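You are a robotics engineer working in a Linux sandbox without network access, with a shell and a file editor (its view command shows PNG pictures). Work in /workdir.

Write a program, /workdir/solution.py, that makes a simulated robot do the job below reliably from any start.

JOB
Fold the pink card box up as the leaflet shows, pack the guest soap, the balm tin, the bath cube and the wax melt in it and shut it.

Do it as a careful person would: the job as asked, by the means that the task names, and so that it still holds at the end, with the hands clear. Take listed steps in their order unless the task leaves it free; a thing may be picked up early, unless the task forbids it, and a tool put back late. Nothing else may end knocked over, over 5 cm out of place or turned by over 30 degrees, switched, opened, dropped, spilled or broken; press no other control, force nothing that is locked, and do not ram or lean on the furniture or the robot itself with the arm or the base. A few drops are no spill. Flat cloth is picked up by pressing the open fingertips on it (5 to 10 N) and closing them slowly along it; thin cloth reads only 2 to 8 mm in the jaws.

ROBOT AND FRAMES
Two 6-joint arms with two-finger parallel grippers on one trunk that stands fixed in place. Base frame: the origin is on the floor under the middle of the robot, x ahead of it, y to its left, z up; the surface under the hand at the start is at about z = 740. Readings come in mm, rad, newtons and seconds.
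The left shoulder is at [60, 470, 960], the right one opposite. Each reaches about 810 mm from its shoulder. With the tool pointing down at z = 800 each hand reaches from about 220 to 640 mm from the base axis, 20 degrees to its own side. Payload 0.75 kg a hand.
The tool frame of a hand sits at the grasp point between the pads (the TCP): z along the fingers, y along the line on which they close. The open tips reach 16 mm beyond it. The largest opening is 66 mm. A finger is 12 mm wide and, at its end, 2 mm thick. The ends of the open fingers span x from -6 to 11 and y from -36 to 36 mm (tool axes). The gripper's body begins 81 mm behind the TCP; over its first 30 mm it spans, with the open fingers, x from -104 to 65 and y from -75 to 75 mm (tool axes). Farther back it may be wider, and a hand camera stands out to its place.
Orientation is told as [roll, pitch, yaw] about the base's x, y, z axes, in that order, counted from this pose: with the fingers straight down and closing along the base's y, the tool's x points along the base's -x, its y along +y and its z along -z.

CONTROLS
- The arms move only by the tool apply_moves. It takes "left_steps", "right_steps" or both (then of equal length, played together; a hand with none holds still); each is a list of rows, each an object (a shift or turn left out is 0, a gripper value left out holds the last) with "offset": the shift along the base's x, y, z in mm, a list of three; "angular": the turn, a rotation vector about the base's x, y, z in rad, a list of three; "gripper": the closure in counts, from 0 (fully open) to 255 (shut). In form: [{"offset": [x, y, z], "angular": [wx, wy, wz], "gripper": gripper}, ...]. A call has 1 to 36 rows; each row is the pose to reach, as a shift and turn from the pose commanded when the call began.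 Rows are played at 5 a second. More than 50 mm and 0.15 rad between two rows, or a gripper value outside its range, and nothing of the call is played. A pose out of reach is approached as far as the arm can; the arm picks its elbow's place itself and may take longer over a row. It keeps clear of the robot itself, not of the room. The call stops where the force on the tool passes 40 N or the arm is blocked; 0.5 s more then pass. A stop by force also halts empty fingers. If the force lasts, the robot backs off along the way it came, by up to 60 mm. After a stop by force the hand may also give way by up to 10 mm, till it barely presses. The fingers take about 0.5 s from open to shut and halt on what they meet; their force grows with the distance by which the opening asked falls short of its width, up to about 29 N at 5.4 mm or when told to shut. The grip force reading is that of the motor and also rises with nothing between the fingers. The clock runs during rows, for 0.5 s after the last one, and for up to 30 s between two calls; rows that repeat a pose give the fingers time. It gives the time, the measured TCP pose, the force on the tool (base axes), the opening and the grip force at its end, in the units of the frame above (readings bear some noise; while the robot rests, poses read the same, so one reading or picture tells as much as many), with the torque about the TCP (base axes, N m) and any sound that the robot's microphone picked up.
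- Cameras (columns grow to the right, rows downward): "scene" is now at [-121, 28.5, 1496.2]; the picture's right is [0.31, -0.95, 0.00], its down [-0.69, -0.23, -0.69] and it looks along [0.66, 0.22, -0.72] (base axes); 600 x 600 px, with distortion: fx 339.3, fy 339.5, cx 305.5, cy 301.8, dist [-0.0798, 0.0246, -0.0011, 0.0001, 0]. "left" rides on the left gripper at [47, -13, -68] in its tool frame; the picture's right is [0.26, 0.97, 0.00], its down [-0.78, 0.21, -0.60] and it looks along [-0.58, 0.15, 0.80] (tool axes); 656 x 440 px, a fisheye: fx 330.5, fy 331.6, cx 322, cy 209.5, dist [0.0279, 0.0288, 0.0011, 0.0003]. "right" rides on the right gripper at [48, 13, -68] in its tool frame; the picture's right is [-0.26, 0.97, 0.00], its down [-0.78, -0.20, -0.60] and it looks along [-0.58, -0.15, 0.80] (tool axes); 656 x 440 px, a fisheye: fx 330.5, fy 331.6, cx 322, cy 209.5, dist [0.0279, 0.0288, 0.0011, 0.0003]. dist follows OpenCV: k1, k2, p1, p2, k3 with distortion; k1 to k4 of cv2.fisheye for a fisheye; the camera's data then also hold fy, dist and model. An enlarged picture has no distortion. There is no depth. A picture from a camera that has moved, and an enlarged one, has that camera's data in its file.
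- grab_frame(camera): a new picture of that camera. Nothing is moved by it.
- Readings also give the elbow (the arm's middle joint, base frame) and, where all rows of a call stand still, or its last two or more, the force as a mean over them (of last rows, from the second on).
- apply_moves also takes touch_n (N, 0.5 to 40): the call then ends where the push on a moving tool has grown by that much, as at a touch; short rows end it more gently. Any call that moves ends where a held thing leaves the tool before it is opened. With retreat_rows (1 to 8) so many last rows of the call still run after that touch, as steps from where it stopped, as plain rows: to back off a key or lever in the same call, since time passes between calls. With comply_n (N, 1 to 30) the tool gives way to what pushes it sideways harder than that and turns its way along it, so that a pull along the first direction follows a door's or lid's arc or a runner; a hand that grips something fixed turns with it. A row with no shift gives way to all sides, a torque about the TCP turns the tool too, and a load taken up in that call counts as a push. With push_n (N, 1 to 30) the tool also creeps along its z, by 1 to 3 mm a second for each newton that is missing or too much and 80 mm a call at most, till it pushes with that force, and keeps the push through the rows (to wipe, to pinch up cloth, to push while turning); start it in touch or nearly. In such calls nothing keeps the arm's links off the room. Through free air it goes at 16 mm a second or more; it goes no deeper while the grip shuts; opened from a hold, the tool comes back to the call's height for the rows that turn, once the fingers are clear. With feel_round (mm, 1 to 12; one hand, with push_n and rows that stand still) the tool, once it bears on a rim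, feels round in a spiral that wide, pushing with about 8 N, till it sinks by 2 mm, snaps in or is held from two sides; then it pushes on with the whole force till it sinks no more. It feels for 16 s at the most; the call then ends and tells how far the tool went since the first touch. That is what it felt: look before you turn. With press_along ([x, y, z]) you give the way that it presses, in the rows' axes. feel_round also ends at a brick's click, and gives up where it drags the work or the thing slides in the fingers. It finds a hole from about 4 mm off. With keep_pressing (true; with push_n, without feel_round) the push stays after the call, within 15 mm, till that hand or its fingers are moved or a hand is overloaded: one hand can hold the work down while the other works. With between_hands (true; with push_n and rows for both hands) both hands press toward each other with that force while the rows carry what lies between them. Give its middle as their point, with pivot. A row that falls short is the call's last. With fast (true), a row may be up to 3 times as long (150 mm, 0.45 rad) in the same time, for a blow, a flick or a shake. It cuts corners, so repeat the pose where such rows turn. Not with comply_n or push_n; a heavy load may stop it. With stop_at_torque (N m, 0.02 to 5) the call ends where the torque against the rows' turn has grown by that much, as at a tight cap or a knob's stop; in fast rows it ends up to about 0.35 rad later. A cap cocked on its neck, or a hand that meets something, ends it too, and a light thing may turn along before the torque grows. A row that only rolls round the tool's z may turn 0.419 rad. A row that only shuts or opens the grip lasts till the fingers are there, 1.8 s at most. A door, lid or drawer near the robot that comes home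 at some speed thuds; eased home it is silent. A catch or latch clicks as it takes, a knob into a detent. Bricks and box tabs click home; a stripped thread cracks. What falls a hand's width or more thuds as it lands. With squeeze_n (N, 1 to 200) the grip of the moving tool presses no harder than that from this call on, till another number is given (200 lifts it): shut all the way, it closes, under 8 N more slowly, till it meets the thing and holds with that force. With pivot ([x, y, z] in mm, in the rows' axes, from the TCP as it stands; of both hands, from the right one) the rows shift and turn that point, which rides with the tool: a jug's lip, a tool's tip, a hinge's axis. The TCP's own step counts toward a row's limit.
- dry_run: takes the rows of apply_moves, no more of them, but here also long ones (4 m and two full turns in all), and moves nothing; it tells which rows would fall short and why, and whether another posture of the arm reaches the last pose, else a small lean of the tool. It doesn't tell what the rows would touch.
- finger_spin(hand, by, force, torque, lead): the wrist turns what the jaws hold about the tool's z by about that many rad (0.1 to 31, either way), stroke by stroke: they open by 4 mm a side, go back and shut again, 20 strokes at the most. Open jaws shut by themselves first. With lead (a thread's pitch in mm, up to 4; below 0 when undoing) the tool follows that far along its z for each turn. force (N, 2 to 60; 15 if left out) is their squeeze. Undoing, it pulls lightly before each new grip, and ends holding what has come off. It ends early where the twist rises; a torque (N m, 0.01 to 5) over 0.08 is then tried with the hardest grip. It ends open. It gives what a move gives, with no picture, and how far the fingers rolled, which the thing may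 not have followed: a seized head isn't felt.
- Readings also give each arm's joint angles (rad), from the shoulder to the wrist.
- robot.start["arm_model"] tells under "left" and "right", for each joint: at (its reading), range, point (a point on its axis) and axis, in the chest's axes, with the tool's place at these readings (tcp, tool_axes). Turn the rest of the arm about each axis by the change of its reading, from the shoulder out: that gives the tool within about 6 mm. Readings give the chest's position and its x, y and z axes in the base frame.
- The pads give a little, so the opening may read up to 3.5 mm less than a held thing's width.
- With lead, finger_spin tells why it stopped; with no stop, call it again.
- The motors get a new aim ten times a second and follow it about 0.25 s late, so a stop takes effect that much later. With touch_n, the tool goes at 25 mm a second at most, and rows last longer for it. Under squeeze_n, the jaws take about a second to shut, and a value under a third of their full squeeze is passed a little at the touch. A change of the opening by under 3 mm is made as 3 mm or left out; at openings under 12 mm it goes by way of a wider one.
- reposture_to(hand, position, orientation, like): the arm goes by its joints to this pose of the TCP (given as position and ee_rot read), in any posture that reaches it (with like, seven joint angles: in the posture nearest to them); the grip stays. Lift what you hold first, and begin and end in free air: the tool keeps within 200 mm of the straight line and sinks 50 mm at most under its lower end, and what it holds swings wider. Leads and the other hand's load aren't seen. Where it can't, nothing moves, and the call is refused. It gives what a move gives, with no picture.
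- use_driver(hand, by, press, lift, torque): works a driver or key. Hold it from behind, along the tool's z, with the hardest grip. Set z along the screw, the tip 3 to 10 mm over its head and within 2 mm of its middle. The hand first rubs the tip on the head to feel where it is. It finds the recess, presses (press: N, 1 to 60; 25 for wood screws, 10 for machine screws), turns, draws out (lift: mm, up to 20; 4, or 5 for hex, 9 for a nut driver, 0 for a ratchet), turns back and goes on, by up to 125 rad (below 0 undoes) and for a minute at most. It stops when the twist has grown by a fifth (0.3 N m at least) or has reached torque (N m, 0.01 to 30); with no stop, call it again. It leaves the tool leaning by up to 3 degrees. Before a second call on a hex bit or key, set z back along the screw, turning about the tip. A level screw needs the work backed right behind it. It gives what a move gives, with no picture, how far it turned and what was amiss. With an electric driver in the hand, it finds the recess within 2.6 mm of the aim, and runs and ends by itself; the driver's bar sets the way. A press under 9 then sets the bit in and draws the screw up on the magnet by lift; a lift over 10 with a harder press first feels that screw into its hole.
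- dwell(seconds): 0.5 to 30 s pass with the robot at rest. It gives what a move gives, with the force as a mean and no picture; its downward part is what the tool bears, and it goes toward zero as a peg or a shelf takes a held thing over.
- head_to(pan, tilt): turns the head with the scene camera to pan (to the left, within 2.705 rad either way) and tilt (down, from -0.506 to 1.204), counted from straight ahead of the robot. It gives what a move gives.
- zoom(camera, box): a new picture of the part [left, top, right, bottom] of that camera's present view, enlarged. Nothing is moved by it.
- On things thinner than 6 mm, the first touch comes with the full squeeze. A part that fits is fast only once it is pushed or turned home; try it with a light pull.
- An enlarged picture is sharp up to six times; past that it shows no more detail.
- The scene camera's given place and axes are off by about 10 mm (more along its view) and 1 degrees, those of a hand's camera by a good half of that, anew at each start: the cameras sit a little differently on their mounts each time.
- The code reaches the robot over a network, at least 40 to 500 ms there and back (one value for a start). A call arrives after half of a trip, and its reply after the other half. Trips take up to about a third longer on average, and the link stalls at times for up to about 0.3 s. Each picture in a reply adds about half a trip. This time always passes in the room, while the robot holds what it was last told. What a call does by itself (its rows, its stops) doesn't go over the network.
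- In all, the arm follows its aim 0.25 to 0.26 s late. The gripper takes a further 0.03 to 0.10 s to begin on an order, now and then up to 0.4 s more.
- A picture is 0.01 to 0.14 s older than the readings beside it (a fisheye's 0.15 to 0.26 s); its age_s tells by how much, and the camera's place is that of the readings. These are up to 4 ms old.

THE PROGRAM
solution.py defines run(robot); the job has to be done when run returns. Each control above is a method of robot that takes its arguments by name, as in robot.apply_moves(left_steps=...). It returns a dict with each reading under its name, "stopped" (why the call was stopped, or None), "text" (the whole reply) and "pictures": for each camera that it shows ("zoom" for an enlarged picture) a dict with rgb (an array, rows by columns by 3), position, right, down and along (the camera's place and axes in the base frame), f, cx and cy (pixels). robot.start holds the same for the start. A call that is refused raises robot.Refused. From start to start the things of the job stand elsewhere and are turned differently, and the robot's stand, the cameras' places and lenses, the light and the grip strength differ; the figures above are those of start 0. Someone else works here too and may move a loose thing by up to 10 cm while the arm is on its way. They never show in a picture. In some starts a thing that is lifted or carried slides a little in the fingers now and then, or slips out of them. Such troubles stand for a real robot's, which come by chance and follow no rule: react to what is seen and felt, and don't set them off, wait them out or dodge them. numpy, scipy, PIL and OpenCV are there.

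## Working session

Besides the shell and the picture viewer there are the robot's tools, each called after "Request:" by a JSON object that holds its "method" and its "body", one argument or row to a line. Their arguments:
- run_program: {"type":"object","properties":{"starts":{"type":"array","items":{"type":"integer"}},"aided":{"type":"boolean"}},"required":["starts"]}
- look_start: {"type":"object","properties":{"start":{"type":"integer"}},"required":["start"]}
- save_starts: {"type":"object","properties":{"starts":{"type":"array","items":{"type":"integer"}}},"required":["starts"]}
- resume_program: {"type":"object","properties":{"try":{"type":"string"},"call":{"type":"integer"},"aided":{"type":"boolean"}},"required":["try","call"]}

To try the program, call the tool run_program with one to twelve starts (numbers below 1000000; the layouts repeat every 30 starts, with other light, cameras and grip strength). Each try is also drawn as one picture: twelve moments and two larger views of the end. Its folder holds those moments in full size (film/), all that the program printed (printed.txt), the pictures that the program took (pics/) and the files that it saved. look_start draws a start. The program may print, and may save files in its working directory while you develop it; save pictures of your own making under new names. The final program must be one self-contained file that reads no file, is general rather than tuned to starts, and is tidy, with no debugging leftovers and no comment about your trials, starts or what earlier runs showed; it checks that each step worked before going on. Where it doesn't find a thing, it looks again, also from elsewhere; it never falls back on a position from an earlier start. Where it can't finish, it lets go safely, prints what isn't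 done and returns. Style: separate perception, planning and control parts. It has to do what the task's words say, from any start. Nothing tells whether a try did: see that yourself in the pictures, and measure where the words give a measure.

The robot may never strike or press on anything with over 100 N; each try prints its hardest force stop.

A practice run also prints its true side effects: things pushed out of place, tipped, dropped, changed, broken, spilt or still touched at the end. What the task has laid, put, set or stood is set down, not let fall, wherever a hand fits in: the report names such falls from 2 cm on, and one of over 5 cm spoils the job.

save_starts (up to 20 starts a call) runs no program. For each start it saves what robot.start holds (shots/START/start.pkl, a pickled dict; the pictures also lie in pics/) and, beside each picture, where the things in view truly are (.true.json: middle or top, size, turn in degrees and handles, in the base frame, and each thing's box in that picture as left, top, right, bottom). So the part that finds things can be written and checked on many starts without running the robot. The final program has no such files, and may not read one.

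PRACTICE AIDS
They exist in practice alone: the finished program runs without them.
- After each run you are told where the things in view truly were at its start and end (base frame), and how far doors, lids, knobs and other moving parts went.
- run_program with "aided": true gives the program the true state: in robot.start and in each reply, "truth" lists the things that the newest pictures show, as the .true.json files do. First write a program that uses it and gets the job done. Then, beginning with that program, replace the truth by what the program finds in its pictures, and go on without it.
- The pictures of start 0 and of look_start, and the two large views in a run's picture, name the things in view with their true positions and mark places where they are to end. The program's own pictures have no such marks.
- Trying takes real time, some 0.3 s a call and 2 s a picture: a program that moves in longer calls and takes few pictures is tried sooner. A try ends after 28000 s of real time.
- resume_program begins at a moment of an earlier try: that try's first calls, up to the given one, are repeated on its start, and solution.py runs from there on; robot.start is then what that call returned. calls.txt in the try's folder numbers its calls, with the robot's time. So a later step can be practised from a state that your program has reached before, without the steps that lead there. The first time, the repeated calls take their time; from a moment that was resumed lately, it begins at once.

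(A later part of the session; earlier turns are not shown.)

```bash
cd /workdir; ls; wc -l *.py
```

```text
__pycache__
calib.py
calib2.py
calib3.py
cam.py
carton.py
clear.py
core.py
core_old.py
dev.py
ex1.py
exp.py
exs.py
fake.py
fr.py
fr2.py
geo.py
hinge.py
job.py
l.sh
lib.py
mont.py
old
pics
plan.py
runs
sel.sh
shots
solution.py
start0
tmp
tracker.py
vision.py
    59 calib.py
    33 calib2.py
    18 calib3.py
    20 cam.py
    81 carton.py
    26 clear.py
   140 core.py
   135 core_old.py
    80 dev.py
    20 ex1.py
    30 exp.py
    18 exs.py
    43 fake.py
    17 fr.py
    13 fr2.py
    56 geo.py
    16 hinge.py
   245 job.py
    92 lib.py
    15 mont.py
   280 plan.py
     2 solution.py
     1 tracker.py
   233 vision.py
  1673 total
```

```bash
cd /workdir; cat geo.py carton.py core.py
```

```text
from functools import partial
from itertools import product
import cv2
import numpy as np
from scipy.ndimage import gaussian_filter1d,map_coordinates
from scipy.optimize import least_squares
from scipy.spatial import cKDTree
'## Geometry: mm, N and, except for joints and rotation vectors, degrees'
'# A pose of a hand is (position, axes, opening).'
UP=np.array([0.,0.,1.])
DOWNWARD=np.diag([-1.,1.,-1.])
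HANDS=('left','right')
OTHER={'left':'right','right':'left'}
OPEN=66.
TIP=16.
TABLE=740.
class Setback(Exception):
    """A step did not go as planned."""
def sin(degrees): return np.sin(np.radians(degrees))
def cos(degrees): return np.cos(np.radians(degrees))
def tan(degrees): return np.tan(np.radians(degrees))
def wrap(degrees): return (degrees+180)%360-180
def unit(vector): return np.asarray(vector,float)/np.linalg.norm(vector)
def cross(a,b): return np.array([a[1]*b[2]-a[2]*b[1],a[2]*b[0]-a[0]*b[2],a[0]*b[1]-a[1]*b[0]])
def turn(vector): return cv2.Rodrigues(np.asarray(vector,float))[0]
def spin(degrees,axis=UP): return turn(np.radians(degrees)*np.asarray(axis))
def turn_vector(R):
    vector=0.5*np.array([R[2,1]-R[1,2],R[0,2]-R[2,0],R[1,0]-R[0,1]]); sine=np.linalg.norm(vector)
    angle=np.arctan2(sine,0.5*(np.trace(R)-1))
    if angle>3: return cv2.Rodrigues(R)[0].ravel()
    return vector*(angle/sine) if sine>1e-12 else vector
def tool(pointing,closing):
    """Tool axes from the way the fingers point and, roughly, the line on which they close."""
    z=unit(pointing); y=unit(closing-z*np.dot(closing,z))
    return np.array([cross(y,z),y,z]).T
def shifted(pose,by,opening=None): return pose[0]+by,pose[1],pose[2] if opening is None else opening
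def opened(pose,opening): return pose[0],pose[1],min(opening,OPEN)
def backed(pose,distance,opening=None): return shifted(pose,-distance*pose[1][:,2],opening)
def between(first,last,share):
    return first[0]+(last[0]-first[0])*share,turn(turn_vector(last[1]@first[1].T)*share)@first[1],first[2]+(last[2]-first[2])*share
def shares(count): return np.arange(1,count+1)/count
def through(keys,step):
    """States on the way from the first key through the others, at most a step apart."""
    keys=np.array(keys,float)
    return [a+(b-a)*t for a,b in zip(keys,keys[1:]) for t in shares(int(np.abs(b-a).max()/step)+1)]
def sweep(first,last,step=12): return np.linspace(first,last,int(abs(last-first)/step)+2)
def rectangle(length,width): return np.array([(1,1),(-1,1),(-1,-1),(1,-1)])*(length/2,width/2)
def box_points(x,y,z,gap=14):
    grid=np.stack(np.meshgrid(*[sweep(*span,gap) for span in (x,y,z)],indexing='ij'),-1)
    shell=np.ones(grid.shape[:3],bool); shell[1:-1,1:-1,1:-1]=False
    return grid[shell]
_log=None
def log(*a):
    global _log
    if _log is None: _log=open('log.txt','w'); np.set_printoptions(suppress=True,precision=1,linewidth=200)
    print(*a,file=_log,flush=True)
from geo import *
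'## The things of the job'
"# The carton's frame lies in the middle of its base: x toward the far side, y toward the front wall."
HALF_CARD=1.4
def mirrored(points): return [(-x,y) for x,y in points[::-1]]
def symmetric(points): return points+mirrored(points)
def panels():
    """Each panel's parent, a point of its crease, the way out from the crease and its outline, all in the flat blank."""
    table={'base':(None,(0,-132.6),(0,1),symmetric([(96.5,-81.5),(96.5,81.5)])),
     'front wall':('base',(0,81.5),(0,1),symmetric([(97.5,81.5),(97.5,132.5)])),
     'wall top':('front wall',(0,132.5),(0,1),symmetric([(94,132.5),(93.7,139.5)])),
     'inner wall':('wall top',(0,139.5),(0,1),symmetric([(93.7,139.5),(92,188.3),(71,188.3),(69,191.2),(37,191.2),(35,188.3)])),
     'back wall':('base',(0,-81.5),(0,-1),symmetric([(96.5,-132.6),(96.5,-81.5)])),
     'lid':('back wall',(0,-132.6),(0,-1),symmetric([(92,-285.7),(92,-132.6)])),
     'flap':('lid',(0,-285.7),(0,-1),symmetric([(76.5,-327.6),(87,-285.7)]))}
    for end,sign,flip in (('far',1,list),('near',-1,mirrored)):
        side=end+' side'
        table[side]=('base',(96.5*sign,0),(sign,0),flip([(96.5,-78.2),(147.7,-78.2),(147.7,78.2),(96.5,78.2)]))
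        table[end+' front ear']=(side,(123*sign,78.2),(0,1),flip([(99.5,78.2),(146,78.2),(146,118.5),(136.5,138),(99.5,138)]))
        table[end+' back ear']=(side,(123*sign,-78.2),(0,-1),flip([(99.5,-136),(136,-136),(146,-116),(146,-78.2),(99.5,-78.2)]))
        table[end+' wing']=('lid',(92*sign,-224),(sign,0),flip([(92,-278),(135.5,-262),(135.5,-186),(123,-163),(112,-149),(102,-141.5),(92,-139)]))
    return table
PANELS=panels()
FRONT=('front wall','wall top','inner wall')
BACK=('back wall','lid','flap')
TRAY=(300,130)
TRAY_FLOOR=746.
TREATS={'guest soap':(60,40,22),'balm tin':(42,42,19),'bath cube':(38,38,24),'wax melt':(50,36,18)}
def on_panel(name,out,along=0):
    """A place on a panel, measured from its crease."""
    _,point,way,_=PANELS[name]
    return [point[0]+out*way[0]-along*way[1],point[1]+out*way[1]+along*way[0],0]
def top_of(name):
    length,width,_=TREATS[name]
    if name=='balm tin': return np.array([(cos(a),sin(a)) for a in range(0,360,20)])*width/2
    return rectangle(length,width)
class Carton:
    """Where the carton lies and how far each crease is bent.

    The base's own angle lifts the front about the lid's crease."""
    def __init__(s,place,yaw,angles=None):
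        s.place=np.array(place[:2],float); s.yaw=yaw; s.angles=angles or dict.fromkeys(PANELS,0.)
        s.frames={None:(spin(yaw),np.array([*s.place,TABLE+HALF_CARD]))}
        s.axes,s.centre=s.frame('base')
    def moved(s,place,yaw): return Carton(place,yaw,s.angles)
    def bent(s,angles): return Carton(s.place,s.yaw,{**s.angles,**angles})
    def bent_to(s,names,angles): return s.bent(dict(zip(names,angles)))
    def tilted(s,angle): return s.bent({'base':angle})
    def angles_of(s,names): return tuple(s.angles[name] for name in names)
    def toward(s,other,share): return s.moved(s.place+share*(other.place-s.place),s.yaw+share*wrap(other.yaw-s.yaw))
    def is_near(s,other,distance,angle): return np.linalg.norm(s.place-other.place)<distance and abs(wrap(s.yaw-other.yaw))<angle
    def frame(s,name):
        """The turn and shift that take a panel from the flat blank to where it is."""
        if name not in s.frames:
            parent,point,out,_=PANELS[name]; R,shift=s.frame(parent)
            point=np.array([*point,0.]); fold=spin(s.angles[name],(out[1],-out[0],0))
            s.frames[name]=R@fold,shift+R@(point-fold@point)
        return s.frames[name]
    def at(s,name,points):
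        R,shift=s.frame(name)
        return np.asarray(points,float)@R.T+shift
    def local(s,name,points):
        R,shift=s.frame(name)
        return (points-shift)@R
    def normal(s,name):
        """Out of the panel's inner face."""
        return s.frame(name)[0][:,2]
    def distance(s,points):
        """From each point to the nearest panel, taken as a rectangle."""
        nearest=np.inf
        for name,(*_,outline) in PANELS.items():
            local=s.local(name,points); local[...,:2]-=np.clip(local[...,:2],np.min(outline,0),np.max(outline,0))
            nearest=np.minimum(nearest,(local*local).sum(-1))
        return np.sqrt(nearest)-HALF_CARD
    def surface(s,names=tuple(PANELS)[1:]):
        """Points all over these panels."""
        points=[]
        for name in names:
            outline=np.float32(PANELS[name][3]); grid=product(*[sweep(a,b,10) for a,b in zip(outline.min(0),outline.max(0))])
            points.append(s.at(name,[(x,y,0) for x,y in grid if cv2.pointPolygonTest(outline,(float(x),float(y)),True)>-0.1]))
        return np.vstack(points)
from geo import *
'## Control: the arms, their errors and their softness'
JOINTS=[0,1,3,4,5,6]
CHEST=np.array([0,0,960.])
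WORK_MIDDLE=np.array([400.,0,800])
'# For each joint: how far friction makes it trail (rad), its sag under load (rad per N m) and its stiffness (N m per rad).'
TRAIL=np.array([4,10.6,7.6,1.2,1.4,4.8])*1e-3
SAG=np.array([0,2.6,2.7,15,11,0])*1e-3
STIFFNESS=np.array([250,265,227,60,120,20.])
class Chain:
    """The kinematics of an arm as its joints read."""
    def __init__(s,model):
        s.at=np.array(model['at'])[JOINTS]; s.limits=np.array(model['range'])[JOINTS]
        s.points=np.array(model['point'])[JOINTS]+CHEST; s.axes=np.array([unit(axis) for axis in np.array(model['axis'])[JOINTS]])
        s.tcp=np.array(model['tcp'])+CHEST; U,_,V=np.linalg.svd(np.array(model['tool_axes']).T); s.tool_axes=U@V
        tcp,_,points,axes=s.forward(np.zeros(6)); s.sign=np.sign(axes.sum(1)); s.shoulder=points[1]
        upper=points[2]-points[1]; s.upper=np.linalg.norm(upper); s.crook=np.arctan2(upper[0],upper[2])
        s.fore=np.linalg.norm(points[4]-points[2]); s.hand=np.linalg.norm(tcp-points[4])
    def forward(s,q):
        """The tool's position and axes, and each joint's point and axis."""
        R=np.eye(3); shift=np.zeros(3); points=np.empty((6,3)); axes=np.empty((6,3))
        for i in range(6):
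            points[i]=R@s.points[i]+shift; axes[i]=R@s.axes[i]
            R=R@turn(s.axes[i]*(q[i]-s.at[i])); shift=points[i]-R@s.points[i]
        return R@s.tcp+shift,R@s.tool_axes,points,axes
    def inverse(s,position,R):
        """Joint angles with the elbow up and the wrist bent down."""
        wrist=position-s.hand*R[:,2]-s.shoulder
        bend=np.arccos(np.clip((wrist@wrist-s.upper**2-s.fore**2)/(2*s.upper*s.fore),-1,1))
        rise=np.arctan2(np.hypot(*wrist[:2]),wrist[2])-np.arctan2(s.fore*np.sin(bend),s.upper+s.fore*np.cos(bend))
        waist=np.arctan2(wrist[1],wrist[0]); M=turn([0,-rise-bend,0])@turn([0,0,-waist])@R
        return s.sign*[waist,rise-s.crook,bend+s.crook,np.arctan2(M[1,2],M[0,2]),np.arccos(np.clip(M[2,2],-1,1)),np.arctan2(M[2,1],-M[2,0])]
    def room(s,q):
        """How far the joints are from a limit, a straight wrist or a stretched elbow."""
        return min(q[4]-0.15,q[2]-s.crook-0.15,*(s.limits[:,1]-q),*(q-s.limits[:,0]))
    def levers(s,q):
        """Each joint's torque for each newton at the fingertips."""
        position,R,points,axes=s.forward(q)
        return np.cross(axes,position+TIP*R[:,2]-points)*1e-3
    def weight(s,q):
        """Each joint's torque from the weight of the links."""
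        _,R,points,axes=s.forward(q); upper,fore=points[2]-points[1],points[4]-points[2]
        links=[(1,0.8,points[1]+0.69*upper),(2,0.32,points[2]+0.35*fore),(3,0.41,points[2]+0.84*fore),(5,0.715,points[4]+R@[-10,0,96])]
        return np.array([-9.81e-3*sum(mass*cross(axes[i],middle-points[i])[2] for last,mass,middle in links if last>=i) for i in range(6)])
class Arm:
    """One arm, aimed at true poses.

    Its errors are those of the six joints, of the camera's mount and of its base, with turns in hundredths of a rad."""
    def __init__(s,name,start):
        s.name=name; s.chain=Chain(start['arm_model'][name]); s.errors=np.zeros(18); s.update(start)
        s.aim=s.q; s.heading=np.zeros(6); s.lessons=0; s.opening=OPEN; s.sent=(s.read[0]+8*UP,DOWNWARD)
    def update(s,reply):
        roll,pitch,yaw=reply[s.name+'_ee_rot']
        s.read=np.array(reply[s.name+'_position']),turn([0,0,yaw])@turn([0,pitch,0])@turn([roll,0,0])@DOWNWARD
        s.width=reply[s.name+'_width']; rounded=np.array(reply[s.name+'_joint angles'])[JOINTS]; q=s.chain.inverse(*s.read)
        s.q=q if np.abs(q-rounded).max()<0.01 else rounded
    def true_pose(s,q,errors=None):
        errors=s.errors if errors is None else errors
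        position,R=s.chain.forward(q+errors[:6]/100)[:2]; base=turn(errors[12:15]/100)
        return base@(position-WORK_MIDDLE)+WORK_MIDDLE+errors[15:],base@R
    def goal(s): return (*s.true_pose(s.aim),s.opening)
    def lag(s): return np.linalg.norm(s.true_pose(s.q)[0]-s.goal()[0])
    def joints_for(s,pose):
        base=turn(s.errors[12:15]/100).T
        return s.chain.inverse(base@(pose[0]-s.errors[15:]-WORK_MIDDLE)+WORK_MIDDLE,base@pose[1])-s.errors[:6]/100
    def room_at(s,pose): return s.chain.room(s.joints_for(pose))
    def camera(s,picture,q,errors=None):
        """The true axes and position of the camera that took this picture."""
        errors=s.errors if errors is None else errors
        read_position,read_R=s.chain.forward(q)[:2]; position,R=s.true_pose(q,errors)
        axes=read_R.T@np.array([picture[key] for key in ('right','down','along')]).T
        return R@turn(errors[6:9]/100)@axes,position+R@(read_R.T@(picture['position']-read_position)+errors[9:12])
    def command_for(s,q,force):
        """The pose to command so that the joints come to q and the fingertips push with this force."""
        s.heading=np.clip(s.heading+(q-s.aim)/0.002,-1,1); s.aim=q
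        return s.chain.forward(q+TRAIL*s.heading-SAG*s.chain.weight(q)+s.chain.levers(q)@force/STIFFNESS)[:2]
    def force_to_close_in(s):
        """The added force at the fingertips that would take up the present lag."""
        levers=s.chain.levers(s.aim)
        return np.linalg.solve(levers.T@(levers/STIFFNESS[:,None]),levers.T@(s.aim-s.q))
    def learn(s):
        """In free air, what is left of the lag is a bias of the commands."""
        wanted,reached=s.chain.forward(s.aim),s.chain.forward(s.q); s.lessons+=1; gain=max(1/s.lessons,0.15)
        s.sent=s.sent[0]+gain*(reached[0]-wanted[0]),turn(gain*turn_vector(reached[1]@wanted[1].T))@s.sent[1]
    def start_over(s,where_read):
        s.aim=s.q; s.lessons=0; s.sent=s.read if where_read else s.command_for(s.q,np.zeros(3))
def rows_between(first,last,shift,angle):
    turned=np.linalg.norm(turn_vector(last[1]@first[1].T))
    return max(1,int(np.ceil(max(np.linalg.norm(last[0]-first[0])/shift,turned/angle))))
class Motion:
    """Moves both arms; a move that is stopped or out of reach raises a Setback."""
    def __init__(s,robot):
        s.robot=robot; s.arms={hand:Arm(hand,robot.start) for hand in HANDS}; s.heard=''
    def joints(s,hand,pose):
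        q=s.arms[hand].joints_for(pose)
        if s.arms[hand].chain.room(q)<0: raise Setback(f'the {hand} hand cannot reach')
        return q
    def go(s,**goals):
        """Through free air, straight in the joints."""
        ways={hand:s.joints(hand,goal)-s.arms[hand].aim for hand,goal in goals.items()}
        rows=int(max(np.abs(way/[.08,.08,.1,.14,.14,.14]).max() for way in ways.values()))+2
        s.play({hand:[(s.arms[hand].aim+way*t,goals[hand][2],np.zeros(3)) for t in [*shares(rows),1]] for hand,way in ways.items()})
        for hand in goals: s.arms[hand].learn()
    def move(s,step=30,wait=0,force=None,squeeze=None,**paths):
        """Along straight lines through each hand's poses, with one force for a hand or one for each pose."""
        tracks={hand:[] for hand in paths}; last={hand:s.arms[hand].goal() for hand in paths}
        for i in range(max(map(len,paths.values()))):
            poses={hand:path[min(i,len(path)-1)] for hand,path in paths.items()}
            rows=max(rows_between(last[hand],poses[hand],step,0.12) for hand in paths)
            for hand in paths:
                loads=np.reshape((force or {}).get(hand,np.zeros(3)),(-1,3)); before,load=loads[np.clip([i-1,i],0,len(loads)-1)]
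                for t in shares(rows):
                    pose=between(last[hand],poses[hand],t); tracks[hand].append((s.joints(hand,pose),pose[2],before+(load-before)*t))
            last=poses
        s.play({hand:track+track[-1:]*wait for hand,track in tracks.items()},**({'squeeze_n':squeeze} if squeeze else {}))
    def insist(s,hand,pose,load,most):
        """Pushes toward the pose, as much harder as the arm lags."""
        for _ in range(2):
            load=load+0.7*s.arms[hand].force_to_close_in(); load=load*min(1,most/np.linalg.norm(load))
            s.move(**{hand:[pose]},force={hand:load})
    def play(s,tracks,**options):
        """Sends tracks of joint angles, opening and force as rows."""
        rows={hand:[] for hand in tracks}; last={hand:(*s.arms[hand].sent,s.arms[hand].opening) for hand in tracks}
        for states in zip(*tracks.values()):
            poses={hand:(*s.arms[hand].command_for(q,force),opening) for hand,(q,opening,force) in zip(tracks,states)}
            count=max(rows_between(last[hand],poses[hand],49,0.148) for hand in tracks)
            for hand in tracks: rows[hand]+=[between(last[hand],poses[hand],t) for t in shares(count)]
            last=poses
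        while any(rows.values()):
            steps={}
            for hand in tracks:
                arm=s.arms[hand]; batch,rows[hand]=rows[hand][:36],rows[hand][36:]
                steps[hand+'_steps']=[{'offset':(position-arm.sent[0]).tolist(),'angular':turn_vector(R@arm.sent[1].T).tolist(),'gripper':int(round(255*(1-opening/OPEN)))} for position,R,opening in batch]
                arm.sent,arm.opening=batch[-1][:2],batch[-1][2]
            reply=s.robot.apply_moves(**steps,**options); s.heard+=''.join(line for line in reply['text'].split('\n') if line.startswith('heard'))
            for arm in s.arms.values(): arm.update(reply)
            short='out of reach' in reply['text']
            if short or reply['stopped']:
                for hand in tracks: s.arms[hand].start_over(where_read=not short)
                raise Setback(reply['stopped'] or 'a pose was out of reach')
```

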